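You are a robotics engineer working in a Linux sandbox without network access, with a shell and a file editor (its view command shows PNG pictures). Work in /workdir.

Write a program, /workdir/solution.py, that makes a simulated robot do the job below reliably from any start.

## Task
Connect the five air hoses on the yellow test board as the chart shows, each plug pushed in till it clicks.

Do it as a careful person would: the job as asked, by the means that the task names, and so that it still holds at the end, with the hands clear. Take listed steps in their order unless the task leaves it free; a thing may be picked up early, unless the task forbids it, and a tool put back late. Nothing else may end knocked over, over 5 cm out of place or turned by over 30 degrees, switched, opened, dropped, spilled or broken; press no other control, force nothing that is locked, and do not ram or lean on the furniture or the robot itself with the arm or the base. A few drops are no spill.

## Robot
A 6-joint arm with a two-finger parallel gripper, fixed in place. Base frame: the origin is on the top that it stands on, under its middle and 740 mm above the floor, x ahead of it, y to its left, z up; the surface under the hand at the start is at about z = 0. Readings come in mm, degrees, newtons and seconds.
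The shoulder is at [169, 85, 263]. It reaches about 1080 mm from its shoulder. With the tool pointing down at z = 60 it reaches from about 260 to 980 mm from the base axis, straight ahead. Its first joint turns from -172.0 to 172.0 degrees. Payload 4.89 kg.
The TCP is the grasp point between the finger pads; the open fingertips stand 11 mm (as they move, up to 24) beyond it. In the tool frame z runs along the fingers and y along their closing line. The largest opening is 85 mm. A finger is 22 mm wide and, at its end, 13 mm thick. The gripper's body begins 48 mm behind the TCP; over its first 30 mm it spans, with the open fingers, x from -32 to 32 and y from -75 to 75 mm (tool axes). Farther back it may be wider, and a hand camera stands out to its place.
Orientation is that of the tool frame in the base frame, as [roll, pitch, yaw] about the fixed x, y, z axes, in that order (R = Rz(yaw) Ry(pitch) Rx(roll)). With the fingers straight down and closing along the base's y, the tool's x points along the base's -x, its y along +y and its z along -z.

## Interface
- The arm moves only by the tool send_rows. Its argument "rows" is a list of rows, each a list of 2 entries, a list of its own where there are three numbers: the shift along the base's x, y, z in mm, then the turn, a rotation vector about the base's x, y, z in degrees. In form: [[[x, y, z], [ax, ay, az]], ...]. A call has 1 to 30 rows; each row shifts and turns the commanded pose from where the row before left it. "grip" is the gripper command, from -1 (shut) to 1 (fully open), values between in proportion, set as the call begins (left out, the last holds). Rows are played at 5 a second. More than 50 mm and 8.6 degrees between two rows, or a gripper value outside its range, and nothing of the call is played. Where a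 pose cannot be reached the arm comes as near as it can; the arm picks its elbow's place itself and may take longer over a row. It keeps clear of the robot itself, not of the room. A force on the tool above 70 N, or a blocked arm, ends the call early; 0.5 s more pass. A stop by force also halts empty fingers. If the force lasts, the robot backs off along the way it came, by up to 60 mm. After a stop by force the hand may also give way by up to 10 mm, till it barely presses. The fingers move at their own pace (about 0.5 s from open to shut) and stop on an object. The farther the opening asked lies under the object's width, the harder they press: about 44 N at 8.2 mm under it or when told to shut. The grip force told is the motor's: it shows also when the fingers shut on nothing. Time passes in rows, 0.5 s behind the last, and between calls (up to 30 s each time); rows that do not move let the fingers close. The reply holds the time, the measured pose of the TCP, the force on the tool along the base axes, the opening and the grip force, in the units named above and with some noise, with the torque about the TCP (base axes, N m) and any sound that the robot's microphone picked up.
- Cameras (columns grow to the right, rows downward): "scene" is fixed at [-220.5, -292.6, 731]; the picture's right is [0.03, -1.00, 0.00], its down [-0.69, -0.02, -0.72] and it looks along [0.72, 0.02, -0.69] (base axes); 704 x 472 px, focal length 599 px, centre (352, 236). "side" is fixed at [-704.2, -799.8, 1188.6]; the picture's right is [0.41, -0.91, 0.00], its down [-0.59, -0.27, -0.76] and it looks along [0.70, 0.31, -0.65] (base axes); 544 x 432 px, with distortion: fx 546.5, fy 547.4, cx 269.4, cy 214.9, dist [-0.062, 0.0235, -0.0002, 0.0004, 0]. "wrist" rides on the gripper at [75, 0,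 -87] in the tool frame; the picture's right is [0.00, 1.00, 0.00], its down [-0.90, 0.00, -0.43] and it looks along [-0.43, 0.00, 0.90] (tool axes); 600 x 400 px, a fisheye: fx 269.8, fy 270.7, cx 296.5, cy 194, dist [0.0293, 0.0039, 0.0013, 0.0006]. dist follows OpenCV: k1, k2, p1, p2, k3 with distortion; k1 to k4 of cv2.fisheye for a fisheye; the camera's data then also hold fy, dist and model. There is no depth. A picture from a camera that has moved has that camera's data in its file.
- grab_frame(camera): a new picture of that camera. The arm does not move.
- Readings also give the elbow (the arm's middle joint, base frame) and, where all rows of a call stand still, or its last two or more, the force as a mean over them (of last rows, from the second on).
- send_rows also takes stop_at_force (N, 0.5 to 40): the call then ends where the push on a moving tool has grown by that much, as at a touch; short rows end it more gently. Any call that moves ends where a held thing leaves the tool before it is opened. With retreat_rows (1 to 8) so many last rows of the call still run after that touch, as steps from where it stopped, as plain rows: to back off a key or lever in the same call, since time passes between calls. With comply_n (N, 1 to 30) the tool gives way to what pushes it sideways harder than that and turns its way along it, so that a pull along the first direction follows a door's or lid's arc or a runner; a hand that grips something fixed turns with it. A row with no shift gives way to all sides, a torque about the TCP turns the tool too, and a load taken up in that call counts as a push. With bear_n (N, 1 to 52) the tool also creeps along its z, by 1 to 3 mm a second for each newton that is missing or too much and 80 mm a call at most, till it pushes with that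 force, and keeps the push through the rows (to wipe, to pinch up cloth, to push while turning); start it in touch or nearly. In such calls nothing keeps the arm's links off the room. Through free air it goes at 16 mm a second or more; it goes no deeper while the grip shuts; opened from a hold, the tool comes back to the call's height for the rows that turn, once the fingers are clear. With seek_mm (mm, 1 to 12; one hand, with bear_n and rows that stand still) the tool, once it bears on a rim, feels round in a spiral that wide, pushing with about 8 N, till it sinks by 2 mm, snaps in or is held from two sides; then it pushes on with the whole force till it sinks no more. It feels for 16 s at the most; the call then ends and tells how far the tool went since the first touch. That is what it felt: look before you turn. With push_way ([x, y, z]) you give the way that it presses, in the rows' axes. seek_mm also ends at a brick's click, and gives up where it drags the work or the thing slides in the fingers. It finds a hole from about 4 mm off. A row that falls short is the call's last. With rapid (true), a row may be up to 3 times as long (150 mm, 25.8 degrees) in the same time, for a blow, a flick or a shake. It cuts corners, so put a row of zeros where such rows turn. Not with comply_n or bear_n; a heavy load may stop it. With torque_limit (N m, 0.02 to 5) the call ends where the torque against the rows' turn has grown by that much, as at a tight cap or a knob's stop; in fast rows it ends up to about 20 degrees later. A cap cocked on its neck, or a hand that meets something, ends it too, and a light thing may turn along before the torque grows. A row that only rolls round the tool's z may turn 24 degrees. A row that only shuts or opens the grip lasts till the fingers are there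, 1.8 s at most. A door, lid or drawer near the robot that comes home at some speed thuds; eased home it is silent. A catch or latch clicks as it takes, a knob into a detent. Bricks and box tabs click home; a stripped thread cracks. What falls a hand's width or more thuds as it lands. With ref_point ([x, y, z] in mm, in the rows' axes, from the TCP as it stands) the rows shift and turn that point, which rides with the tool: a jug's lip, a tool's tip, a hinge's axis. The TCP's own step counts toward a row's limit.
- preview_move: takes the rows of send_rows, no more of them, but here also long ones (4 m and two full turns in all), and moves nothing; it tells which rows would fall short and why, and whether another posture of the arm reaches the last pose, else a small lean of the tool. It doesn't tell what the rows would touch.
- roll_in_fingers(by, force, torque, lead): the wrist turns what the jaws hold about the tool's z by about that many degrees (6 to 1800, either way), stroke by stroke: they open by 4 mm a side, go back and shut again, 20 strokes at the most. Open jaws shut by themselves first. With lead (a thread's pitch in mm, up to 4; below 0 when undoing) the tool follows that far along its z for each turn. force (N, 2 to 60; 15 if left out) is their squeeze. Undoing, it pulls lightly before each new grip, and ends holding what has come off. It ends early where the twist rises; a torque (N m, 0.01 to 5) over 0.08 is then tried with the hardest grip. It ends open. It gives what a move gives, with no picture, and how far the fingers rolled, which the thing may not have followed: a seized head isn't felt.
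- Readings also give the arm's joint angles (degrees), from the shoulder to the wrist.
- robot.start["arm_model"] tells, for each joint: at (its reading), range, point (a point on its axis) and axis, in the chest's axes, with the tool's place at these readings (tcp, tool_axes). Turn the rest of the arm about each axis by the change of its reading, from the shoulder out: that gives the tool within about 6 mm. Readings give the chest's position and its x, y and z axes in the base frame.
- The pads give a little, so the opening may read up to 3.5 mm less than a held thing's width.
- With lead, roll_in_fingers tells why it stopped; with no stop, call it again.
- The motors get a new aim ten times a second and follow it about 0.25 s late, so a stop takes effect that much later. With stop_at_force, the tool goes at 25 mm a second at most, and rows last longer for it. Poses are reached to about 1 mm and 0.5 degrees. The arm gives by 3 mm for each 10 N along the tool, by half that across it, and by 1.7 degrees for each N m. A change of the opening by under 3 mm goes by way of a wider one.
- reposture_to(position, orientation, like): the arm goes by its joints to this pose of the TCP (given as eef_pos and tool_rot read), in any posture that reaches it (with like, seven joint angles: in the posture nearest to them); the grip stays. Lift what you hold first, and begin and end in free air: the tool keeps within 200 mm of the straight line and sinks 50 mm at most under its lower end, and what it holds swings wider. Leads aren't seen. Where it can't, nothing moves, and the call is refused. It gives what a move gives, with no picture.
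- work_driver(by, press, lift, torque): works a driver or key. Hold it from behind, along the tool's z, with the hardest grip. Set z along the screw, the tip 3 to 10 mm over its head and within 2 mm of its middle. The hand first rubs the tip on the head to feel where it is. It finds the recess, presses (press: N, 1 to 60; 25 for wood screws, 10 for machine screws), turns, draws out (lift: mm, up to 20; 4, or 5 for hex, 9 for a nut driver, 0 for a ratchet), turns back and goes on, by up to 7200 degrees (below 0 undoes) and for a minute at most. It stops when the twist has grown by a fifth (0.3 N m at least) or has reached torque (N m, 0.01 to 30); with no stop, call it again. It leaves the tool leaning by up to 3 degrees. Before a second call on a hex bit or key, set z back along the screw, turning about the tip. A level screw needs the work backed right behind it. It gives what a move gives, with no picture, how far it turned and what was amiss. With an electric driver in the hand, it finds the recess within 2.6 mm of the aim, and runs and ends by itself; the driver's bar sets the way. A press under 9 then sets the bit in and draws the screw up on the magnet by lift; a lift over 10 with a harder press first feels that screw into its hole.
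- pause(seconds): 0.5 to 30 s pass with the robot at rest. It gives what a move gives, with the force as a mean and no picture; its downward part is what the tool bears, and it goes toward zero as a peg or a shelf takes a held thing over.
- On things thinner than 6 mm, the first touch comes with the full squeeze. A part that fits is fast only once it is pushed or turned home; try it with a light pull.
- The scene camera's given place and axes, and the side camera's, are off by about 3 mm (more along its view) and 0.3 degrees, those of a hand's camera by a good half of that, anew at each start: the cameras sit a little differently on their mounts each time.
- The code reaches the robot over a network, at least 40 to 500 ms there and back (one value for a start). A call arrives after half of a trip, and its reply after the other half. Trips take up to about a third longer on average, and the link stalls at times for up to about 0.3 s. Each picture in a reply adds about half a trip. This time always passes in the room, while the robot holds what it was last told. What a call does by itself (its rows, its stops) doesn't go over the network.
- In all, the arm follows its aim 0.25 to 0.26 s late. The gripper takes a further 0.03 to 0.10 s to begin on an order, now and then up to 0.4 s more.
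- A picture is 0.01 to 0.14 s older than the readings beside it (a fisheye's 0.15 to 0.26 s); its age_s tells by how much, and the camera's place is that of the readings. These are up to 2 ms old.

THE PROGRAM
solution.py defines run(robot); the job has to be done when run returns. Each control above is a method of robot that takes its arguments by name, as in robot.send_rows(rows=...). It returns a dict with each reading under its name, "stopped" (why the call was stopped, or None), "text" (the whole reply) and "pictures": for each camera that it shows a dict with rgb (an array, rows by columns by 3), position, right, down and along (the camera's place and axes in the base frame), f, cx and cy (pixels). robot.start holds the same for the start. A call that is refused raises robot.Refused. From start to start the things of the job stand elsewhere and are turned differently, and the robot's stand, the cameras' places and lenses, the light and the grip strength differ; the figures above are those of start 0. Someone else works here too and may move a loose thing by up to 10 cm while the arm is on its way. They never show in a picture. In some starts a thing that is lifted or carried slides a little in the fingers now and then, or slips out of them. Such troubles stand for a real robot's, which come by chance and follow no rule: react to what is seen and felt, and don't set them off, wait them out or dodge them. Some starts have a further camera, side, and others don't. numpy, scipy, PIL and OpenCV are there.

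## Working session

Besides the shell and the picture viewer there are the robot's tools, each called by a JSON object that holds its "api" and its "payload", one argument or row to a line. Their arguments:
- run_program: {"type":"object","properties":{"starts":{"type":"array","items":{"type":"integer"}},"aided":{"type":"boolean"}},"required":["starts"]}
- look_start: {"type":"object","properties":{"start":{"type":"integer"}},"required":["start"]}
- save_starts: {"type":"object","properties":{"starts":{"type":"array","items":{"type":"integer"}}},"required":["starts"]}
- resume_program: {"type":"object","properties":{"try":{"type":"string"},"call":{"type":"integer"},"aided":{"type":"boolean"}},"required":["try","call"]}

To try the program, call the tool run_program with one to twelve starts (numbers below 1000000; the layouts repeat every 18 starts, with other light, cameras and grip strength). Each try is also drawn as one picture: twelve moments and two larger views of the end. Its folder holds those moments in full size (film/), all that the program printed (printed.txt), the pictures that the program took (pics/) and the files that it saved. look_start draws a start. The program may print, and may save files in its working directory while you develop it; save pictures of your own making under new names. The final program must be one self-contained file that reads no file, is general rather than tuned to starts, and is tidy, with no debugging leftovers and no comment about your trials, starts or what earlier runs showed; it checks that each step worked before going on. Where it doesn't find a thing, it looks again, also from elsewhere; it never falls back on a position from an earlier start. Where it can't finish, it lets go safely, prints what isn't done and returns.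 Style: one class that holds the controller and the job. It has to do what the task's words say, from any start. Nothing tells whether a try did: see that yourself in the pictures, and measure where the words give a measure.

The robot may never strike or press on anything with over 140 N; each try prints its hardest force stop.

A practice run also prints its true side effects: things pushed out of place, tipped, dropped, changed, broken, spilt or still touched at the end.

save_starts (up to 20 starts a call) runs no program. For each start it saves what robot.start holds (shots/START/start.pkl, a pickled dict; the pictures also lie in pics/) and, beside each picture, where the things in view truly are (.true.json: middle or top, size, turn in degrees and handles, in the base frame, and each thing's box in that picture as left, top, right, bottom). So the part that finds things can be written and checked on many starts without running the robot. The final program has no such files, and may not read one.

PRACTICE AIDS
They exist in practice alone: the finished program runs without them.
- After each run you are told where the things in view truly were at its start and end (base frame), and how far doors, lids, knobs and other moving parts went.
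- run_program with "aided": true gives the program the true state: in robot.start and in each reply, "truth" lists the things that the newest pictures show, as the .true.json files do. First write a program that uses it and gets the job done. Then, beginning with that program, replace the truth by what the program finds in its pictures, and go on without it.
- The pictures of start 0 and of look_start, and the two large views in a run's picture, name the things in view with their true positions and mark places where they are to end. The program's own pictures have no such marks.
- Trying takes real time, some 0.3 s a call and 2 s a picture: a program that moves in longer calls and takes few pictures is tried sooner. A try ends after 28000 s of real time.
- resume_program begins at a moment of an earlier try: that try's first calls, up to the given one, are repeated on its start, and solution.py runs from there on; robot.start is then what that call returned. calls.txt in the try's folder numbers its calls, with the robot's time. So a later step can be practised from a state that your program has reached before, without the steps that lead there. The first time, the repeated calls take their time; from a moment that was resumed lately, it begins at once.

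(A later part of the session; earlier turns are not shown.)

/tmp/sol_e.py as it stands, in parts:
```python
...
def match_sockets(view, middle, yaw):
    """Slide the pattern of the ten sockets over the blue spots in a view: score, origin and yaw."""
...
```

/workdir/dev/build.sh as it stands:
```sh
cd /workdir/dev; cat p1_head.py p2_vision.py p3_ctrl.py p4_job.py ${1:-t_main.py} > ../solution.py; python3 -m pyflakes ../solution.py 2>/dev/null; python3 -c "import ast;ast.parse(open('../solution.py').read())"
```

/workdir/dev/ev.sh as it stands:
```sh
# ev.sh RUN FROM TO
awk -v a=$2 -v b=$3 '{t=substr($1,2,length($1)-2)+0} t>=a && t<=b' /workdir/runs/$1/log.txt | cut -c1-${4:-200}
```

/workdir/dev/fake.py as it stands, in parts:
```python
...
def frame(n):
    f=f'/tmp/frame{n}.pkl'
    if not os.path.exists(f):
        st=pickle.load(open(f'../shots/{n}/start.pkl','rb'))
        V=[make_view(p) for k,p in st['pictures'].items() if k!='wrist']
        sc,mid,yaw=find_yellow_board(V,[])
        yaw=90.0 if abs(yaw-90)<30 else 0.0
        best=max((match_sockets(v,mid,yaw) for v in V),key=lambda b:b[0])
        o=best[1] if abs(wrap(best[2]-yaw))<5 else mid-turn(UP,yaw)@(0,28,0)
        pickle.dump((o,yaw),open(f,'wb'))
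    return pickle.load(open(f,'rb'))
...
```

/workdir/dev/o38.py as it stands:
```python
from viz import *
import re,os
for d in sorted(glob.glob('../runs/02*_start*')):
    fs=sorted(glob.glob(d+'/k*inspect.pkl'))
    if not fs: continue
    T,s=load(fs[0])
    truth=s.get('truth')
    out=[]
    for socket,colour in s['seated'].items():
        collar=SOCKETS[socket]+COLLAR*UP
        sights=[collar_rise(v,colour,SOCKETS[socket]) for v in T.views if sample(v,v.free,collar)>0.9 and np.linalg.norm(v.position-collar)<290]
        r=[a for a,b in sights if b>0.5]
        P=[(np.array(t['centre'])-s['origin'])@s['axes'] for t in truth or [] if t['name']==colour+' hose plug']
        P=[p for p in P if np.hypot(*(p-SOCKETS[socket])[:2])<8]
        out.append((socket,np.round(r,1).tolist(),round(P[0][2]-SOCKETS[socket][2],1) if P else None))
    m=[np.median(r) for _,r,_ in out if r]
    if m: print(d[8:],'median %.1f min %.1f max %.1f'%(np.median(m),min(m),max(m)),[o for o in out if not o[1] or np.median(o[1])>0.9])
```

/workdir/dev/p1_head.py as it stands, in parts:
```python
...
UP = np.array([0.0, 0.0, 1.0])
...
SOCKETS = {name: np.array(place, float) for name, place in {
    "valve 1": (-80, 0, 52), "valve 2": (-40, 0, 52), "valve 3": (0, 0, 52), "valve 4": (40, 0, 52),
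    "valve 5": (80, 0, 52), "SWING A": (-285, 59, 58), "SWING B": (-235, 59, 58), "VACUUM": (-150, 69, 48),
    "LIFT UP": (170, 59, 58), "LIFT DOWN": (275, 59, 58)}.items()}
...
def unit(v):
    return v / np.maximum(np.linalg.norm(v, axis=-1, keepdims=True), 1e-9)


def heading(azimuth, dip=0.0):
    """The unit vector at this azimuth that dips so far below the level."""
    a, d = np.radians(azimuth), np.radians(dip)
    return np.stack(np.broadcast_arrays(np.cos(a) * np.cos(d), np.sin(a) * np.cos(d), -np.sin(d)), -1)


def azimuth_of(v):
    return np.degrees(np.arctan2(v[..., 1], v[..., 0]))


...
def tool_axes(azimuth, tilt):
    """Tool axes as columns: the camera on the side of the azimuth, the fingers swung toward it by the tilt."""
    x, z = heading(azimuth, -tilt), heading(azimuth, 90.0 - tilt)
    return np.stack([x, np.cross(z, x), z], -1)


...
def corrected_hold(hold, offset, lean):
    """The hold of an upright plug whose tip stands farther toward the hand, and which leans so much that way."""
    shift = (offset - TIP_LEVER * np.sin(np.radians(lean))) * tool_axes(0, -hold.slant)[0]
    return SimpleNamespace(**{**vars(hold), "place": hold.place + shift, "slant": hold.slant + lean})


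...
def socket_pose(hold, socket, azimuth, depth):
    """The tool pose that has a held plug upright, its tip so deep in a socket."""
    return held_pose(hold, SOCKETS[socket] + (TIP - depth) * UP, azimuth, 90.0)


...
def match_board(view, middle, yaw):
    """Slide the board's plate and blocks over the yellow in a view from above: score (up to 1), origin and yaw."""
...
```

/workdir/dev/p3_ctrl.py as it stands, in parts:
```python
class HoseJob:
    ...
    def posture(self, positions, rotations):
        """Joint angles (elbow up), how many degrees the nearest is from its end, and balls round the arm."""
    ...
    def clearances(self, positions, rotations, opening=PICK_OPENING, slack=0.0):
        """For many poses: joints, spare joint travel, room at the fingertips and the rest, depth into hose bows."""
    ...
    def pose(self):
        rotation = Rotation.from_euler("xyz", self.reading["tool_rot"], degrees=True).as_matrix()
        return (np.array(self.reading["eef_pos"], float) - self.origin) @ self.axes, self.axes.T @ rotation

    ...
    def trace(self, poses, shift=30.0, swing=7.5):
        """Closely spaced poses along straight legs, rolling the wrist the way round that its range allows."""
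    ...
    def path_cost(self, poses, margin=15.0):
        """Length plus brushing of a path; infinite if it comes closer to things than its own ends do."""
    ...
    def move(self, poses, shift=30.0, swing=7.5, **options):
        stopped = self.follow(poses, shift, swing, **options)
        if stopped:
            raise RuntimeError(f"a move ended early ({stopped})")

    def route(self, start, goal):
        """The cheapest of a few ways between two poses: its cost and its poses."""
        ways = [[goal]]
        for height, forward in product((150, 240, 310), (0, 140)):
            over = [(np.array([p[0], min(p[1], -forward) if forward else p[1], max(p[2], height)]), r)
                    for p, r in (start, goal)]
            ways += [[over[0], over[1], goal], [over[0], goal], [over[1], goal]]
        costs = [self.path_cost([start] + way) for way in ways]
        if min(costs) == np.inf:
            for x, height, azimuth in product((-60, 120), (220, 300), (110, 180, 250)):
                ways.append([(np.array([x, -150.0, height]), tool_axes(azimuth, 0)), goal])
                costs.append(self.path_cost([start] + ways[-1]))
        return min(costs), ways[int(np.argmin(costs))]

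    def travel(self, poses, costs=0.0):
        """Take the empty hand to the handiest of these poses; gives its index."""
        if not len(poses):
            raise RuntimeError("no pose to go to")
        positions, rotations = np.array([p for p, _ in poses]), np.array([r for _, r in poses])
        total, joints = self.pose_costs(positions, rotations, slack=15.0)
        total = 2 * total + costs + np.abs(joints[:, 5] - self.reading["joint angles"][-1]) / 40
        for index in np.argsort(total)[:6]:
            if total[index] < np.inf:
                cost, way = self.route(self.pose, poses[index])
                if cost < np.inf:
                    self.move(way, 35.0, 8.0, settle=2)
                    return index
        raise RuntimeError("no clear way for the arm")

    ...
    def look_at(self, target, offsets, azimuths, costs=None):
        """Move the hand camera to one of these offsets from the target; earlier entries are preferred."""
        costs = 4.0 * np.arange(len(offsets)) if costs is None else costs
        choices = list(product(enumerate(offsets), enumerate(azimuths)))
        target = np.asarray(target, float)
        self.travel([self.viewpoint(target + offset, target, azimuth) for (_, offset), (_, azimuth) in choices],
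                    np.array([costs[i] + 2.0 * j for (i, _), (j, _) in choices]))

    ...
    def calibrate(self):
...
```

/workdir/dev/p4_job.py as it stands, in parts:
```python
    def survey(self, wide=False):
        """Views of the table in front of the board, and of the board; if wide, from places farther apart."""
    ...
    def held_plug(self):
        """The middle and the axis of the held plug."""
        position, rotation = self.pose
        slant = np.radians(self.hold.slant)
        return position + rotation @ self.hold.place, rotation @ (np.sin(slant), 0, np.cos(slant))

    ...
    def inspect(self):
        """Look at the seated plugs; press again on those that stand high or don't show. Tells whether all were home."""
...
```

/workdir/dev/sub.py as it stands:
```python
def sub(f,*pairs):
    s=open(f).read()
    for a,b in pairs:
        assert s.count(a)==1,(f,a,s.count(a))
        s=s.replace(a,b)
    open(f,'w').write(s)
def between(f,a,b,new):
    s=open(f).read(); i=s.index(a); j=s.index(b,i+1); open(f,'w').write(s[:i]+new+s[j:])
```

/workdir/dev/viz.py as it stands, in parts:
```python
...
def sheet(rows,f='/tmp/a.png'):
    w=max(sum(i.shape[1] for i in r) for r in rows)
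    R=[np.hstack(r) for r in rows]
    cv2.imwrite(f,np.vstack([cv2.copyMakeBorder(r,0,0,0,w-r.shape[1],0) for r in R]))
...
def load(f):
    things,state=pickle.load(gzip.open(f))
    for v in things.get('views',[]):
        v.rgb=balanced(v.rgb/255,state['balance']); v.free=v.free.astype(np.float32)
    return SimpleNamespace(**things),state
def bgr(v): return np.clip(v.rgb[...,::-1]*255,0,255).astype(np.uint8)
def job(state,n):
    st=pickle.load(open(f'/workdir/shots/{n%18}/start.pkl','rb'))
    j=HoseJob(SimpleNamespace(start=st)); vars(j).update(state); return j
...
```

```bash
cd /workdir/dev; sh ev.sh 026_start56 300 400 220; echo; grep -n "" ../runs/026_start56/calls.txt | awk '$2>335 && $2<365' | head -20; echo;  sh ev.sh 026_start61 395 470 220
```

```text
[304] hold 14.5 28.5 [-5.7, 0.0, 22.95] 48.8
[304] landing 20.76 valve 3 305.0 14.0
[304] steer 90.26 [315, 315, 300, 300, 300, 300, 285, 240, 225, 195, 180, 165, 140, 140, 140, 140, 140, 155, 155, 160] 18.51
[331]  plug [-0.2, -1.5, 93.5] [160.0, 90.0, 0.0] [14.0] 7.5 0.8 true off [7.0, 0.3, 0.9, 1.0, 2.8]
[341] feel 1 True 2.77
[341] lean 4.53 1.0 53.33
[346] push True 1.18 [-0.21, 0.12] [0.1, 0.0, -0.2] []
[349] seek  it sank and bears again, or is h 11.69 [-0.94, 0.24] ['snap']
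[352] press True 11.66 [1.5, -0.3, 1.1] ['snap']
[355] MISHAP RuntimeError('a move ended early (the arm fell short)')
[359] MISHAP RuntimeError('a move ended early (the arm fell short)')
[366] landed [-4.92, -21.31, 18.0] 314.99 275.95
[378]  plug [192.8, -192.9, 18.0] [302.0, 48.0, -6.0] [0.15, 0.17, 0.11] 0.58 1.0 true off [-0.0, 0.8, 1.1, 0.5, 1.2]
[378] grasp 9.97 {'green': 4}
[385] hold 13.9 28.5 [-2.56, -0.0, 20.27] 49.13
[385] steer 17.03 [297, 289, 282, 284, 286, 278, 281, 273, 270] 11.1
[398]  plug [-150.5, 67.1, 88.0] [-90.0, 90.0, 0.0] [13.9] -1.25 0.86 true off [-0.4, 0.4, 0.6, -0.0, 3.0]

119:119 339.7 s send_rows
120:120 341.3 s send_rows
121:121 343.6 s send_rows
122:122 345.5 s send_rows
123:123 349.3 s send_rows
124:124 351.8 s send_rows
125:125 353.4 s send_rows
126:126 355.0 s send_rows
127:127 355.3 s grab_frame
128:128 356.6 s send_rows
129:129 358.0 s send_rows
130:130 359.0 s send_rows
131:131 359.2 s grab_frame

[398]  plug [-218.3, -87.7, 7.6] [179.0, -0.0, -4.0] [0.11, 0.13, 0.1] 0.49 1.0 true off [-0.3, 0.9, -0.4, 1.1, -0.3]
[398] grasp 2.86 {}
[405] hold 14.5 20.8 [-2.17, -0.0, 22.72] 49.1
[405] landing 23.92 valve 4 225.0 -14.0
[405] steer 39.51 [180, 180, 165, 150, 150, 135, 120, 105, 90, 75, 60, 45, 45, 45, 45, 45, 45, 30, 30, 10] 17.46
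[416] MISHAP RuntimeError('a move ended early (stopped in row 2: the held thing left the tool; the commanded pose is now the measured
[432] grasps orange[274, -181, 7]=2 red[-223, -86, 7]=3 red[157, -82, 7]=13 blue[77, -244, 7]=3 blue[-299, -202, 7]=2
[432] moves   r-223=6 r157=16 o274=24 b-299a=37 b77a=38 r-223a=39 b>o
[432] CHOSE red  
[453]  plug [-221.7, -86.0, 7.0] [178.0, 1.0, -4.0] [0.12, 0.12, 0.11] 0.53 1.0 true off [-0.7, 0.6, 0.3, 1.7, 1.2]
[453] grasp 2.86 {}
[459] touch [0.51, -0.08, 1.57]
[462] hold 13.7 20.7 [-4.42, -0.0, 21.58] 49.0
[462] landing 24.54 valve 4 225.0 -14.0
[462] steer 40.19 [180, 180, 165, 150, 150, 135, 120, 105, 90, 75, 60, 45, 45, 45, 45, 45, 45, 30, 30, 10] 17.56
```

```bash
cd /workdir/dev; ls ../runs/026_start56/pics | grep -E "^1[2-5]" | grep png; ls ../runs/026_start56/k03*; python3 - <<'E'
from o34 import *
T,s=load('../runs/026_start56/k0331_hold.pkl')
j=job(s,56); p,r=j.pose; print(p,azimuth_of(r[:,0]),s['reading']['joint angles'])
h=corrected_hold(j.hold,2.77,4.53)
for d in (-18,12):
    p,r=socket_pose(h,'valve 3',160.,d)
    for b in (0,20,40,55):
        c=j.clearances((p-b*r[:,2])[None],r[None]); print(d,b,c)
fs=sorted(glob.glob('../runs/026_start56/pics/1[2-5]*scene.png'))
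sheet([[cv2.imread(f) for f in fs[:3]]])
E
```

```text
120_wrist.png
122_wrist.png
124_wrist.png
126_wrist.png
129_wrist.png
131_wrist.png
133_wrist.png
143_scene.png
144_wrist.png
155_scene.png
159_scene.png
../runs/026_start56/k0331_hold.pkl
../runs/026_start56/k0366_landed.pkl
../runs/026_start56/k0378_take.pkl
../runs/026_start56/k0398_hold.pkl
[-19.96   5.78 104.22] 159.98688616851246 [83.3, 43.5, 0.0, 149.0, 240.7, 100.2, 8.8]
-18 0 namespace(joints=array([[ 83.83,  49.06, 148.37, 249.95, 101.05,   8.36]]), spare=array([10.93]), tips=array([23.73]), body=array([14.76]), brush=array([2.03]))
-18 20 namespace(joints=array([[ 84.71,  47.11, 150.93, 250.45, 101.74,   8.9 ]]), spare=array([8.37]), tips=array([38.83]), body=array([11.82]), brush=array([0.01]))
-18 40 namespace(joints=array([[ 85.7 ,  45.  , 153.42, 250.71, 102.52,   9.52]]), spare=array([5.88]), tips=array([50.78]), body=array([13.83]), brush=array([0.]))
-18 55 namespace(joints=array([[ 86.52,  43.29, 155.24, 250.7 , 103.17,  10.03]]), spare=array([4.06]), tips=array([59.74]), body=array([13.67]), brush=array([0.]))
12 0 namespace(joints=array([[ 83.83,  56.11, 146.26, 254.89, 101.05,   8.36]]), spare=array([13.04]), tips=array([4.89]), body=array([-4.23]), brush=array([0.]))
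12 20 namespace(joints=array([[ 84.71,  54.66, 148.9 , 255.97, 101.74,   8.9 ]]), spare=array([10.4]), tips=array([8.83]), body=array([-7.18]), brush=array([0.]))
12 40 namespace(joints=array([[ 85.7 ,  53.14, 151.5 , 256.92, 102.52,   9.52]]), spare=array([7.8]), tips=array([20.78]), body=array([-11.76]), brush=array([0.]))
12 55 namespace(joints=array([[ 86.52,  51.95, 153.4 , 257.52, 103.17,  10.03]]), spare=array([5.9]), tips=array([29.74]), body=array([-8.55]), brush=array([0.]))
```

View /tmp/a.png

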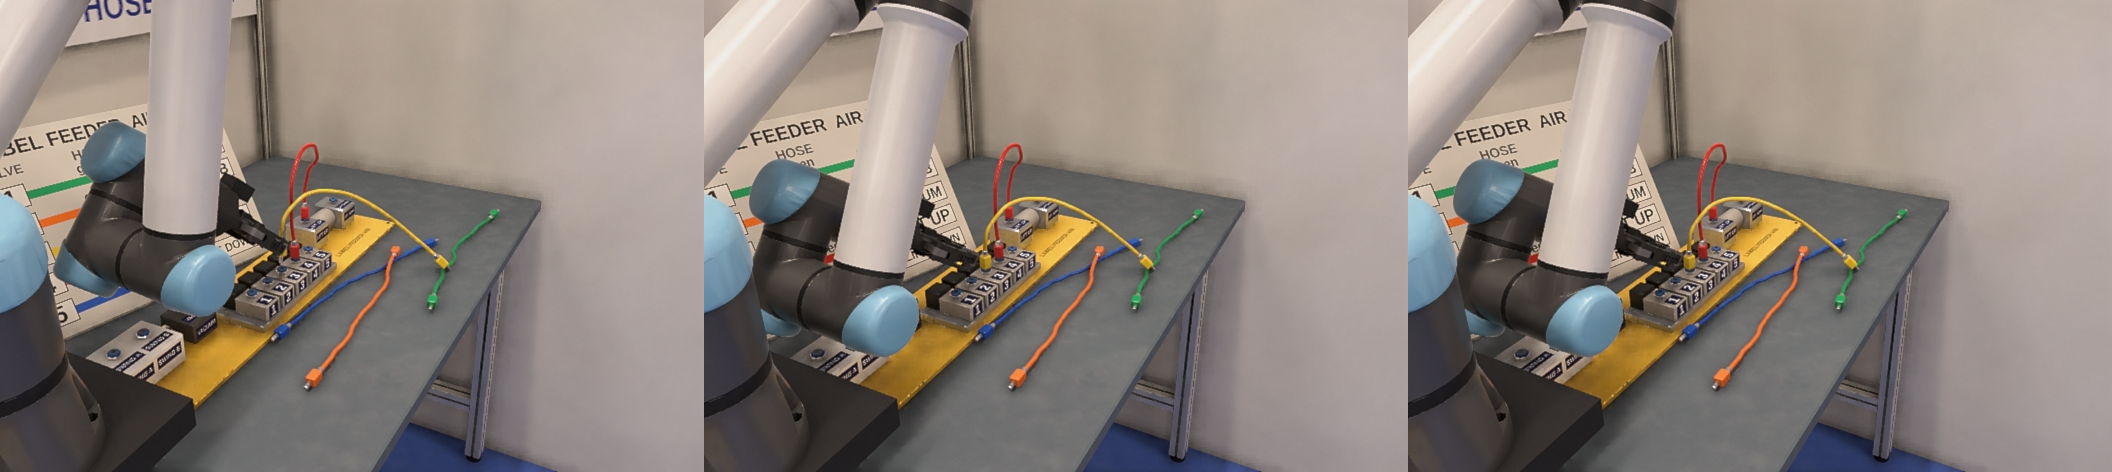

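```bash
cd /workdir/dev; cat > o41.py <<'E'
from viz import *
import re
R=[]
for f in sorted(glob.glob('../runs/02[1-9]*/k*hold.pkl')):
    T,s=pickle.load(gzip.open(f)); n=int(re.search(r'start(\d+)',f)[1])
    j=job(s,n); c,a=j.held_plug()
    sock=min(SOCKETS,key=lambda k:np.linalg.norm((SOCKETS[k]-c)[:2]))
    az=azimuth_of(j.pose[1][:,0])%360
    p,r=socket_pose(j.hold,sock,az,12.)
    C=j.clearances(np.array([p-b*r[:,2] for b in (0,20,40,55)]),np.array([r]*4))
    R.append((C.body.min(),f[8:-9],sock,round(az),round(j.hold.slant),C.joints[-1].round(),C.spare.min().round(),C.body.round()))
print(len(R))
for r in sorted(R,key=lambda r:r[0])[:22]: print(*r[1:])
print()
for r in sorted(R,key=lambda r:-r[5][3])[:12]: print(*r[1:])
E
python3 o41.py
```

```text
393
026_start59/k0784 valve 5 255 42 [  56.   27.  117.  128.   51. -115.] 32.0 [ 4. 17. 30. 39.]
024_start27/k0802 SWING B 255 50 [ -92.    5.  145.  101.   80. -172.] 3.0 [ 4. 10. 19. 27.]
026_start67/k0595 valve 4 10 49 [ 85.  52.  65.  69. 101. 171.] 4.0 [ 4. 17. 29. 32.]
021_start12/k0846 SWING B 255 42 [ -32.   12.  141.  139.   50. -112.] 18.0 [ 4. 15. 27. 37.]
024_start35/k0817 SWING A 295 49 [  42.    4.  146.  102.   77. -169.] 6.0 [ 4. 16. 29. 40.]
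021_start9/k0943 SWING B 255 49 [ -93.    4.  145.  101.   80. -172.] 3.0 [ 4.  9. 19. 28.]
026_start65/k0736 SWING B 250 49 [ -33.   20.  138.  144.   43. -109.] 21.0 [ 4. 17. 31. 41.]
026_start58/k0842 SWING B 255 42 [ -24.   13.  142.  147.   49. -103.] 17.0 [ 4. 15. 27. 38.]
024_start26/k0233 valve 5 255 42 [  56.   27.  117.  128.   51. -115.] 32.0 [ 5. 17. 30. 40.]
021_start16/k0902 SWING B 250 49 [ -33.   20.  138.  144.   42. -109.] 21.0 [ 5. 17. 31. 42.]
021_start14/k0362 valve 5 255 42 [  56.   27.  117.  127.   51. -115.] 32.0 [ 5. 17. 30. 40.]
024_start26/k0596 SWING A 295 49 [  42.    4.  146.  102.   77. -169.] 6.0 [ 5. 17. 31. 41.]
024_start27/k0727 SWING B 256 49 [ -92.    5.  145.  101.   80. -172.] 3.0 [ 5. 10. 19. 28.]
026_start67/k0335 SWING A 295 42 [  44.   -5.  149.  104.   78. -166.] 4.0 [ 5. 20. 35. 45.]
026_start61/k0488 valve 4 9 49 [ 85.  52.  65.  69. 101. 171.] 4.0 [ 5. 18. 28. 33.]
024_start34/k0675 SWING B 250 49 [ -33.   20.  138.  143.   43. -109.] 22.0 [ 5. 18. 32. 43.]
021_start17/k0949 SWING A 295 42 [  44.   -4.  149.  104.   77. -166.] 4.0 [ 5. 19. 34. 43.]
021_start16/k0301 LIFT DOWN 240 49 [-14.  73.  38. 129.  44. -66.] 13.0 [ 5. 16. 29. 39.]
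025_start51/k0676 SWING A 295 42 [  44.   -5.  149.  104.   78. -166.] 4.0 [ 6. 20. 36. 45.]
024_start32/k0746 valve 2 255 49 [  44.   18.  133.  121.   50. -133.] 24.0 [ 6. 20. 35. 46.]
024_start34/k0887 LIFT DOWN 240 49 [-14.  73.  38. 129.  44. -66.] 13.0 [ 6. 16. 29. 39.]
025_start28/k0816 SWING B 250 49 [ -33.   20.  138.  143.   43. -109.] 22.0 [ 6. 18. 32. 43.]

024_start20/k0321 valve 3 160 49 [ 86.  44. 154. 246. 102.  11.] 5.0 [ 7. 11. 13. 14.]
024_start32/k0290 valve 3 160 49 [ 86.  44. 153. 246. 102.  11.] 6.0 [ 7. 12. 13. 15.]
026_start50/k0462 valve 3 160 49 [ 86.  45. 154. 246. 102.  10.] 6.0 [ 7. 11. 13. 15.]
026_start56/k0331 valve 3 160 49 [ 86.  44. 154. 246. 102.  10.] 5.0 [ 8. 10. 13. 15.]
025_start50/k0503 valve 3 160 49 [ 85.  44. 153. 245. 102.  10.] 6.0 [ 7. 14. 15. 15.]
021_start15/k0218 valve 4 165 49 [ 82.  42. 150. 241.  95.   4.] 9.0 [13. 21. 29. 30.]
021_start8/k0094 valve 4 165 49 [ 82.  42. 150. 241.  96.   5.] 10.0 [13. 20. 27. 28.]
026_start60/k0113 valve 4 165 49 [ 81.  42. 150. 241.  94.   4.] 9.0 [14. 21. 30. 30.]
024_start26/k0089 valve 4 165 48 [ 81.  42. 150. 240.  95.   4.] 9.0 [14. 22. 30. 30.]
026_start58/k0450 valve 3 190 56 [ -9.  48. 130. 232.  74. -11.] 30.0 [20. 30. 42. 51.]
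021_start14/k0753 valve 1 150 42 [ 92.  33. 161. 231. 111.  25.] -1.0 [12. 13. 14. 15.]
021_start8/k0514 valve 3 160 42 [ 84.  33. 153. 228.  99.  10.] 6.0 [25. 30. 31. 31.]
```

```bash
cd /workdir/dev; sh ev.sh 026_start65 690 1130 210
```

```text
[700]  plug [193.3, -240.8, 7.5] [0.0, -1.0, -6.0] [0.14, 0.14, 0.1] 0.65 1.0 true off [-1.2, 1.3, -0.6, 2.7, -0.5]
[700] grasp 6.98 {}
[706] hold 13.8 28.2 [-3.94, 0.0, 21.22] 49.0
[706] landing 64.83 SWING B 315.0 17.16
[706] steer 76.99 [15, 15, 15, 30, 45, 60, 75, 90, 105, 120, 135, 150, 150, 150, 165, 195, 210, 225, 240, 250] 61.26
[736]  plug [-235.5, 59.8, 100.8] [-110.0, 90.0, 0.0] [13.8] -0.88 0.83 true off [-0.6, -0.2, 0.8, -2.8, 1.0]
[745] feel 1 True 1.83
[745] lean 2.99 1.0 51.99
[748] push True 0.92 [-0.51, 0.41] [0.6, 0.2, 0.1] []
[753] seek  it sank and bears again, or is h 11.49 [-0.43, -0.59] ['snap']
[755] press True 11.49 [0.1, -0.3, 0.0] ['snap']
[762] landed [-3.13, 13.67, 18.0] 334.53 256.07
[771]  plug [-4.1, -51.4, 18.1] [319.0, 52.0, -32.0] [0.2, 0.2] 0.99 1.0 true off [-2.1, -0.6, 0.3, -2.8, 2.1]
[771] dear inf 32.44 {'yellow': 4}
[771] MISHAP RuntimeError("the orange hose can't be swept to a better spot")
[782] landed [-7.17, 4.31, 18.0] 334.72 256.68
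[790]  plug [-4.1, -51.4, 18.0] [319.0, 51.0, -33.0] [0.19, 0.2] 0.99 1.0 true off [-2.1, -0.6, 0.4, -2.3, 1.8]
[790] dear inf 68.44 {'yellow': 5}
[790] MISHAP RuntimeError("the orange hose can't be swept to a better spot")
[800] landed [-8.85, 3.16, 18.0] 334.51 255.65
[809]  plug [-4.2, -51.5, 18.5] [319.0, 51.0, -33.0] [0.2, 0.18] 0.96 1.0 true off [-1.7, -0.5, 0.0, -2.5, 1.7]
[809] dear inf inf {'yellow': 3}
[809] MISHAP RuntimeError("the orange hose can't be swept to a better spot")
[820] MISHAP0 free end not at once 2
[830] MISHAP0 replug orange
[830] grip seated SWING B 0.0 14.01 56.0 260.0
[841] hold 13.8 27.8 [0.93, 0.0, 24.01] 56.3
[843] landing 62.87 valve 2 325.0 19.56
[843] steer 53.13 [240, 225, 210, 195, 180, 180, 180, 180, 180, 180, 180, 165, 160, 160, 175, 190, 220, 235, 250, 255] 47.05
[868]  plug [-40.1, -0.1, 93.0] [-105.0, 90.0, 0.0] [13.8] -1.75 0.23 true off [-0.4, 0.1, 0.0, -0.8, -2.9]
[877] feel 1 True -0.18
[877] lean -0.3 1.0 56.0
[880] push True 1.03 [0.11, 0.3] [0.5, 0.1, 0.0] []
[884] seek  it sank and bears again, or is h 11.83 [0.02, -0.49] ['snap']
[886] press True 11.86 [-1.0, -0.1, 1.2] ['snap']
[894] MISHAP0 free end not at once 2
[919]  plug [232.2, -53.5, 13.0] [333.0, 37.0, -24.0] [0.24, 0.19] 0.32 1.0 true off [-2.9, 1.2, 0.8, 0.1, 1.5]
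[919] dear 43.77 41.25 {}
[919] MISHAP RuntimeError("the orange hose can't be swept to a better spot")
[930] MISHAP0 free end not at once 2
[962]  plug [232.2, -53.7, 12.5] [335.0, 40.0, 11.0] [0.19, 0.26] 0.51 1.0 true off [-3.3, 1.3, 1.2, -1.5, 4.6]
[962] dear 88.72 77.25 {}
[962] MISHAP0 sweep orange 351.76 321.0 6.52 1.0 34.0 260.0 -20.0
[987] MISHAP0 free end not at once 3
[1015] MISHAP0 not seen orange
[1022]  plug [251.2, -3.6, 19.8] [2.0, 38.0, 7.0] [0.19, 0.24] -0.16 1.0 true off [-1.7, 1.0, 2.0, -1.4, 10.5]
[1022] dear inf inf {}
[1022] MISHAP RuntimeError("the orange hose can't be swept to a better spot")
[1030] landed [-37.94, 0.5, 18.0] 359.5 227.05
[1030] MISHAP0 replug orange
[1030] grip seated valve 2 0.0 5.43 42.0 270.0
[1044] hold 14.3 27.7 [1.22, -0.0, 21.84] 42.2
[1046] landing 45.09 SWING B 285.0 29.14
[1046] steer 90.42 [255, 240, 225, 210, 195, 180, 165, 150, 135, 120, 105, 105, 105, 105, 120, 135, 150, 165, 180, 180] 65.23
[1071]  plug [-235.2, 59.0, 97.7] [180.0, 90.0, 0.0] [13.9] -1.76 0.87 true off [-0.7, -0.1, -1.2, -0.0, -3.0]
[1079] feel 1 True -0.59
[1079] lean -0.96 1.0 41.24
[1083] push True 0.33 [-0.17, 1.32] [0.4, 0.8, -0.3] []
[1087] seek  it sank and bears again, or is h 11.09 [-0.4, 1.41] ['snap']
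[1089] press True 11.06 [2.4, 0.6, -0.2] ['snap']
[1098] landed [-15.79, -44.44, 18.0] 305.72 289.01
[1108]  plug [-68.9, -173.6, 13.5] [294.0, 35.0, 19.0] [0.14, 0.14, 0.12] 0.85 1.0 true off [-1.5, 0.4, -0.0, 2.0, 2.3]
[1108] grasp 5.43 {}
[1115] hold 18.9 28.1 [-1.18, 0.0, 20.9] 41.89
[1115] steer 12.38 [300, 304, 298, 292, 286, 281, 275, 269, 270] 7.24
[1122]  plug [-39.6, 0.6, 92.6] [-90.0, 90.0, 0.0] [14.0] -1.91 0.78 true off [-0.8, 0.6, -1.2, -0.0, 6.0]
```

```bash
cd /workdir/dev; sh ev.sh 026_start65 80 175 210; echo;  sh ev.sh 026_start69 290 375 210; echo; sh ev.sh 026_start65 1140 1200 210; echo; sh ev.sh 026_start59 690 720;  sh ev.sh 026_start67 880 915
```

```text
[80] hold 14.4 27.5 [-8.52, -0.0, 26.94] 56.0
[80] landing 54.26 valve 4 205.0 -11.81
[80] steer 72.67 [15, 30, 45, 60, 75, 90, 105, 120, 150, 180, 225, 285, 310, 310, 310, 310, 295, 280, 280, 280] 25.2
[112]  plug [41.0, 0.2, 93.1] [-80.0, 90.0, 0.0] [14.2] -1.31 0.81 true off [-1.3, -0.1, 0.5, -3.5, 2.5]
[122] feel 1 True 1.76
[122] lean 2.88 1.0 58.88
[126] push True 4.49 [0.11, -0.08] [-0.5, -0.1, -4.0] []
[132] seek  it sank and bears again, or is h 9.43 [0.41, -1.68] []
[136] MISHAP0 rock valve 4 10 13.51 [] None
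[140] MISHAP0 rock valve 4 9 14.29 [] None
[142] press True 14.05 [-1.9, 0.3, 2.8] []
[142] MISHAP0 no click valve 4
[145]  plug [39.9, 0.4, 92.9] [-80.0, 90.0, 0.0] [14.2] -3.64 0.9 true off [-3.5, 0.5, -2.3, 0.0, -0.0]
[153] feel 1 True -1.32
[153] lean -7.16 1.0 51.72
[158] push True 4.1 [-0.42, 0.02] [0.0, 0.0, -2.1] []
[162] seek  it sank and bears again, or is h 12.14 [0.45, -2.96] ['snap']
[164] press True 12.09 [-0.6, 0.3, 1.9] ['snap']
[172] landed [-14.66, 5.22, 18.0] 191.45 278.2

[293]  plug [207.5, -196.0, 14.4] [311.0, 37.0, 8.0] [0.13, 0.14, 0.11] 0.58 1.0 true off [-0.2, 0.5, 1.0, 3.6, 1.5]
[293] grasp 2.44 {}
[300] hold 13.9 41.3 [0.22, -0.0, 18.58] 41.82
[300] steer 18.24 [299, 291, 283, 285, 287, 289, 281, 273, 270] 11.7
[312]  plug [-151.7, 67.2, 89.7] [-90.0, 90.0, 0.0] [13.9] -1.14 0.84 true off [-0.6, 0.1, 0.7, -0.0, -3.0]
[319] feel 1 True -4.78
[319] lean -7.83 1.0 33.99
[323] push True -0.13 [0.33, 0.36] [0.1, -1.2, 0.5] []
[330] seek  it sank and bears again, or is h 7.5 [-1.44, -5.86] []
[334] MISHAP0 rock VACUUM 14 7.74 [] None
[338] MISHAP0 rock VACUUM 14 8.0 [] None
[340] press True 7.78 [1.3, 0.0, 3.1] []
[340] MISHAP0 no click VACUUM
[343]  plug [-150.5, 69.1, 88.6] [-90.0, 90.0, 0.0] [13.9] -0.31 0.76 true off [0.3, -0.1, 2.6, -0.0, 6.0]
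[354] feel 1 True 5.19
[354] lean 3.49 1.0 37.48
[358] push True 1.21 [0.4, 0.5] [0.2, -1.0, 0.8] []
[367] seek  it sank and bears again, or is h 11.74 [0.72, -1.16] ['snap']
[368] press True 11.75 [0.1, -0.4, 0.7] ['snap']

[1140] seek  it sank and bears again, or is h 11.02 [0.04, -1.29] ['snap']
[1142] press True 11.01 [-0.1, -0.3, 0.4] ['snap']
[1156] inspect valve 4 [[-0.2, 0.9], [0.8, 0.9], [-0.0, 0.9], [0.2, 0.9]]
[1156] inspect LIFT UP [[-0.2, 0.8], [0.2, 0.8]]
[1156] inspect valve 5 [[-1.1, 0.8], [1.2, 0.8], [-0.6, 0.8], [-0.4, 0.8]]
[1156] inspect LIFT DOWN [[-0.1, 0.8]]
[1156] inspect valve 3 [[0.9, 0.9], [0.8, 0.9], [0.4, 0.9]]
[1156] inspect VACUUM [[2.3, 0.9], [2.1, 0.9]]
[1156] inspect valve 1 [[0.5, 0.9], [-0.2, 0.9], [-0.9, 0.8], [-0.6, 0.8]]
[1156] inspect SWING A [[-0.1, 0.9], [1.2, 0.8]]
[1156] inspect SWING B [[-0.1, 0.9], [1.0, 0.9]]
[1156] inspect valve 2 [[-0.3, 0.9], [-0.8, 0.9], [-0.6, 0.9]]
[1156] MISHAP0 press again VACUUM 2.21
[1156] grip seated VACUUM 2.21 139.0 42.0 345.0
[1173] hold 16.8 27.6 [-0.12, -0.0, 22.94] 42.3
[1176] press True 8.33 [0.6, -4.8, 6.6] []
[1176] eased 8.36 [2.1, -7.7, 5.4]
[1194] inspect valve 4 [[1.0, 0.9], [0.5, 0.9], [0.1, 0.9], [-0.1, 0.9]]
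[1194] inspect LIFT UP [[-0.1, 0.8], [-0.3, 0.9]]
[1194] inspect valve 5 [[0.7, 0.8], [0.1, 0.8], [-0.1, 0.8], [-0.7, 0.8]]
[1194] inspect LIFT DOWN [[-0.6, 0.8]]
[1194] inspect valve 3 [[1.8, 0.9], [0.7, 0.9], [0.6, 0.9]]
[1194] inspect VACUUM [[0.3, 0.9], [1.0, 0.9]]
[1194] inspect valve 1 [[0.3, 0.9], [-0.1, 0.9], [-0.4, 0.9], [-0.8, 0.5]]
[1194] inspect SWING A [[-0.2, 0.9], [-0.2, 0.9]]
[1194] inspect SWING B [[0.2, 0.9], [0.2, 0.9]]
[1194] inspect valve 2 [[-0.6, 0.9], [0.0, 0.9], [-0.1, 0.9]]
[1198] SEATED 10 True setbacks 5

[692] push True 3.6 [-0.45, -0.51] [0.2, 1.0, -4.4] []
[710] seek  10.21 [0.94, -2.11] []
[714] MISHAP0 rock LIFT UP 14 16.1 ['snap'] None
[716] press False 18.69 [-6.6, 1.8, 20.7] ['snap']
[717] eased 18.62 [-2.2, 3.7, 8.6]
[889] feel 1 True 1.29
[889] lean 2.11 1.0 51.15
[893] push True 1.18 [0.68, 0.42] [0.4, 3.2, 0.2] []
[903] seek  it sank and bears again, or is h 9.86 [1.96, 0.56] []
[907] MISHAP0 rock LIFT DOWN 14 16.03 ['snap'] None
[909] press False 16.11 [-4.5, -0.2, 25.5] ['snap']
[910] eased 16.1 [-4.6, 7.3, 14.1]
```

```bash
cd /workdir/dev; sed -i "s|02\*_start|026_start|" o38.py; python3 o38.py 2>/dev/null; python3 - <<'E'
from viz import *
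fs=sorted(glob.glob('../runs/026_start65/k*inspect.pkl'))
sheet([[bgr(v) for v in load(f)[0].views[:3]] for f in fs])
E
```

```text
026_start50 median 0.5 min 0.1 max 1.5 [('valve 3', [1.4, 1.6, 1.5], np.float64(10.3))]
026_start56 median 0.2 min -0.1 max 1.0 [('valve 3', [1.3, 0.7], np.float64(8.9))]
026_start58 median 0.8 min 0.1 max 1.2 [('valve 4', [1.4, 1.2, 1.3, 0.9], np.float64(10.7)), ('valve 3', [1.4, 1.2, 1.1, 0.6], np.float64(9.7)), ('valve 2', [1.1, 1.1, 1.1, 1.4], np.float64(9.7))]
026_start59 median 0.3 min 0.1 max 0.9 [('valve 3', [1.0, 0.9], np.float64(9.0))]
026_start60 median -0.1 min -0.5 max 0.7 []
026_start61 median 0.4 min -0.1 max 0.9 []
026_start63 median 0.4 min -0.1 max 0.7 []
026_start65 median 0.1 min -0.6 max 2.2 [('VACUUM', [2.3, 2.1], np.float64(10.9))]
026_start66 median 0.4 min 0.1 max 0.9 []
026_start67 median -0.2 min -0.8 max 0.3 []
026_start69 median 0.2 min -0.2 max 0.9 []
```

View /tmp/a.png

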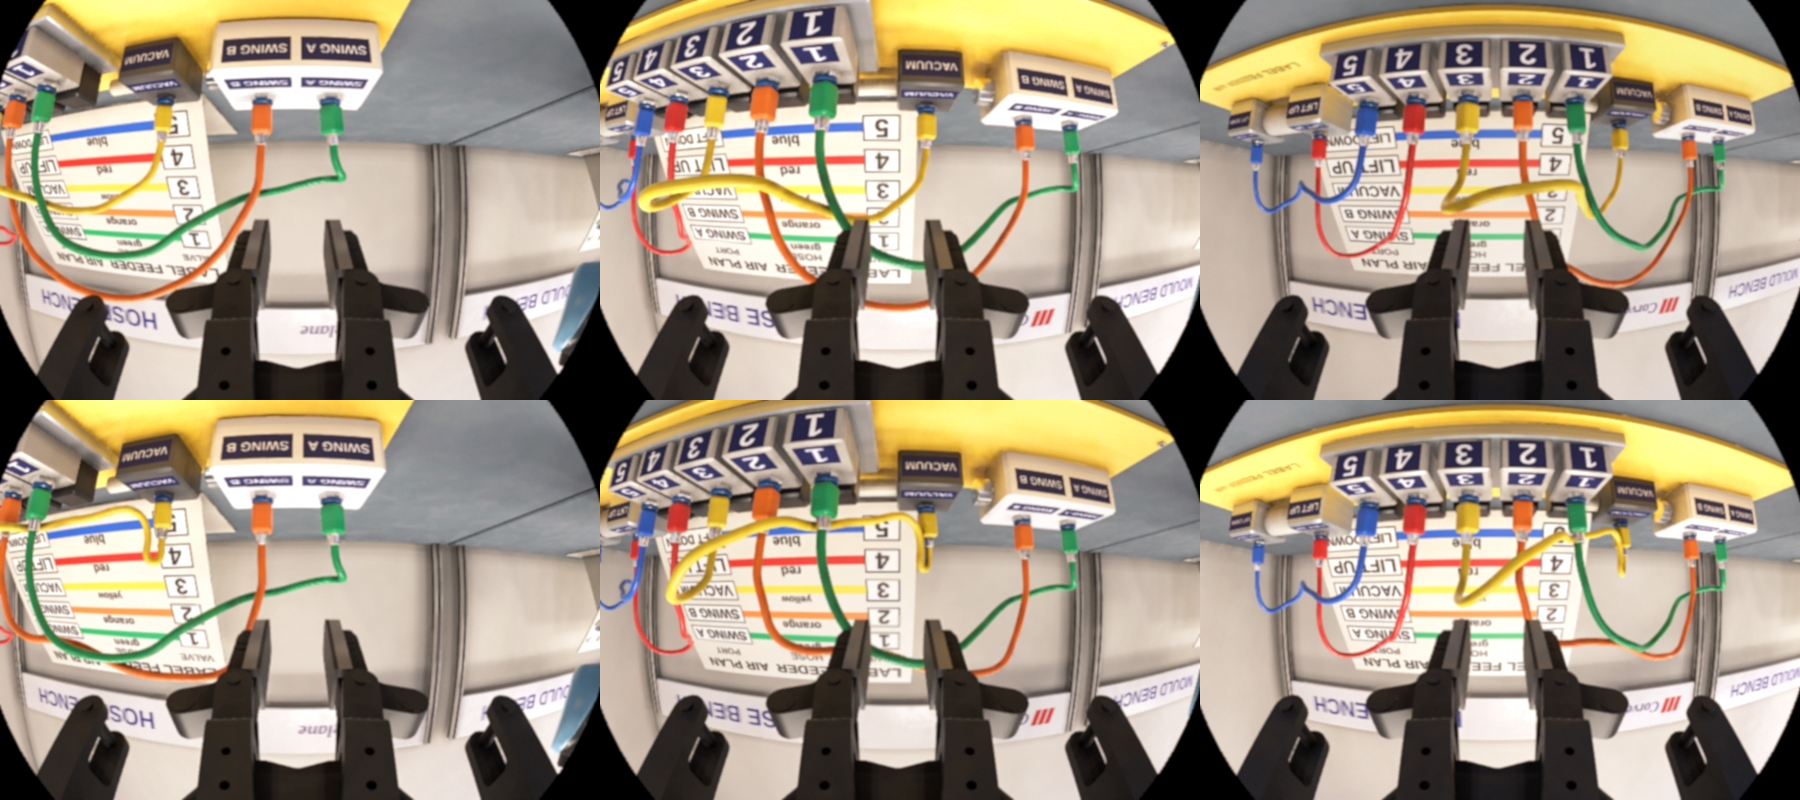

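```bash
cd /workdir/dev; python3 - <<'E'
from sub import *
between('p3_ctrl.py','    def route(self','    def travel(self','''    def ways(self, start, goal):
        """Ways between two poses, in groups: over the top, wide of the robot, and by the front of the board."""
        ways = [[goal]]
        for height, forward in product((150, 240, 310), (0, 140)):
            over = [(np.array([p[0], min(p[1], -forward) if forward else p[1], max(p[2], height)]), r)
                    for p, r in (start, goal)]
            ways += [[over[0], over[1], goal], [over[0], goal], [over[1], goal]]
        yield ways
        positions, rotations = self.trace([start, goal])
        middle = len(positions) // 2
        outward = unit((positions[middle] - (self.arm.pivot - self.origin) @ self.axes) * (1, 1, 0))
        yield [[(positions[middle] + out * outward + rise * UP, rotation), goal] for out in (90, 180, 270)
               for rise in (0, 100) for rotation in (rotations[middle], start[1], goal[1])]
        yield [[(np.array([x, -150.0, height]), tool_axes(azimuth, 0)), goal]
               for x, height, azimuth in product((-60, 120), (220, 300), (110, 180, 250))]

    def route(self, start, goal):
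        """The cheapest way of the first group that has a clear one, or None."""
        for ways in self.ways(start, goal):
            costs = [self.path_cost([start] + way) for way in ways]
            if min(costs) < np.inf:
                return ways[int(np.argmin(costs))]
        return None

''')
sub('p3_ctrl.py',('''            if total[index] < np.inf:
                cost, way = self.route(self.pose, poses[index])
                if cost < np.inf:
                    self.move(way, 35.0, 8.0, settle=2)
                    return index
''','''            way = total[index] < np.inf and self.route(self.pose, poses[index])
            if way:
                return self.move(way, 35.0, 8.0, settle=2)
'''),('"""Take the empty hand to the handiest of these poses; gives its index."""','"""Take the empty hand to the handiest of these poses."""'))
sub('fake.py',('''        best=max((match_sockets(v,mid,yaw) for v in V),key=lambda b:b[0])
''','''        best=max((match_board(v,mid,yaw) for v in V),key=lambda b:b[0])
'''))
E
grep -n "travel(\|route(" p*.py; sh build.sh; ls /tmp/frame*.pkl | wc -l
cat > o42.py <<'E'
from fake import *
class F2(Fake):
    def raw_look(s): s.looks+=1; return None
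seed=int(sys.argv[1]); rng=np.random.default_rng(seed)
S.fit_sockets=lambda v,o,y:(o,y,np.zeros(6),np.zeros(30))
bad=0;N=0
for n in (0,1,2,4,10,11,12,3,7,16):
  for k in range(int(sys.argv[2])):
    j=F2(n,1,False); o,A=j.origin.copy(),j.axes.copy(); j.looks=0
    j.origin,j.axes,j.board_found=np.zeros(3),np.eye(3),False
    az=azimuth_of(o)+rng.uniform(-75,50); p=rng.uniform(390,680)*heading(az)+UP*rng.uniform(250,360); R=tool_axes(180,0)
    J,sp,_,_=j.posture(p[None],R[None])
    if sp[0]<0: continue
    j.reading.update(eef_pos=p,tool_rot=[180,0,180]); j.reading['joint angles']=np.insert(J[0],2,0); N+=1
    try:
        j.move([(np.r_[p[:2],max(p[2],340)],R)],25.)
        middle=o+A@(rng.uniform(-20,20),rng.uniform(10,30),0); yaw=azimuth_of(A[:,0])+rng.uniform(-3,3)
        inward=unit((j.arm.pivot-middle)*(1,1,0))
        j.look_at(middle+50*UP,[390*UP+b*inward for b in (0,70,140,220)],(yaw-90,yaw+90))
        j.origin,j.axes,j.board_found=o,A,True
        j.calibrate(); j.survey()
        if j.looks<5: print(n,p.round(),'looks',j.looks)
    except RuntimeError as e:
        bad+=1; print(n,p.round(),e,j.board_found)
print(N,bad)
E
export OMP_NUM_THREADS=1; (time python3 o42.py 1 12 > /tmp/c0 2>&1 & python3 o42.py 2 12 > /tmp/c1 2>&1; wait); cat /tmp/c0 /tmp/c1
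```

```text
p3_ctrl.py:231:    def route(self, start, goal):
p3_ctrl.py:239:    def travel(self, poses, costs=0.0):
p3_ctrl.py:247:            way = total[index] < np.inf and self.route(self.pose, poses[index])
p3_ctrl.py:283:        self.travel([self.viewpoint(target + offset, target, azimuth) for (_, offset), (_, azimuth) in choices],
p3_ctrl.py:296:                self.travel([(np.r_[position[:2], 400.0], tool_axes(azimuth_of(-position) + swing, 0))])
p4_job.py:96:            self.travel([(position - BACK_OFF * rotation[:, 2], rotation)])
p4_job.py:114:        self.travel([(position - BACK_OFF * rotation[:, 2], rotation)])
p4_job.py:151:            self.travel([(position - BACK_OFF * rotation[:, 2], rotation)])
p4_job.py:652:                self.travel([(way[0][0] + 10 * UP, way[0][1])])
18
2[0] MISHAP BAD 44.9 -11.2 0.0
2[1] MISHAP BAD 49.3 -6.2 4.5
7[0] MISHAP BAD 39.4 -1.3 3.0
120 0
1[0] MISHAP BAD 44.1 -17.3 3.6
1[2] MISHAP BAD 28.5 -6.3 6.9
2[0] MISHAP BAD 51.5 -3.7 3.0
2[0] MISHAP BAD 48.0 -3.9 3.2
2[2] MISHAP BAD 50.5 1.9 4.7
2[0] MISHAP BAD 48.8 -26.4 2.6
2[1] MISHAP BAD 50.5 -18.6 4.9
2[0] MISHAP BAD 45.6 -50.8 0.5
2[1] MISHAP BAD 45.7 -48.9 4.7
12[0] MISHAP BAD 35.3 -14.4 3.7
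12[1] MISHAP BAD 37.5 -8.6 5.6
3[0] MISHAP BAD 42.8 -46.1 3.2
3[1] MISHAP BAD 43.5 -43.2 5.3
3[0] MISHAP BAD 43.1 2.0 0.0
3[0] MISHAP BAD 46.7 -0.9 0.0
7[0] MISHAP BAD 39.2 -10.2 3.6
120 0
real	1m12.760s
user	1m12.272s
sys	0m0.168s
```

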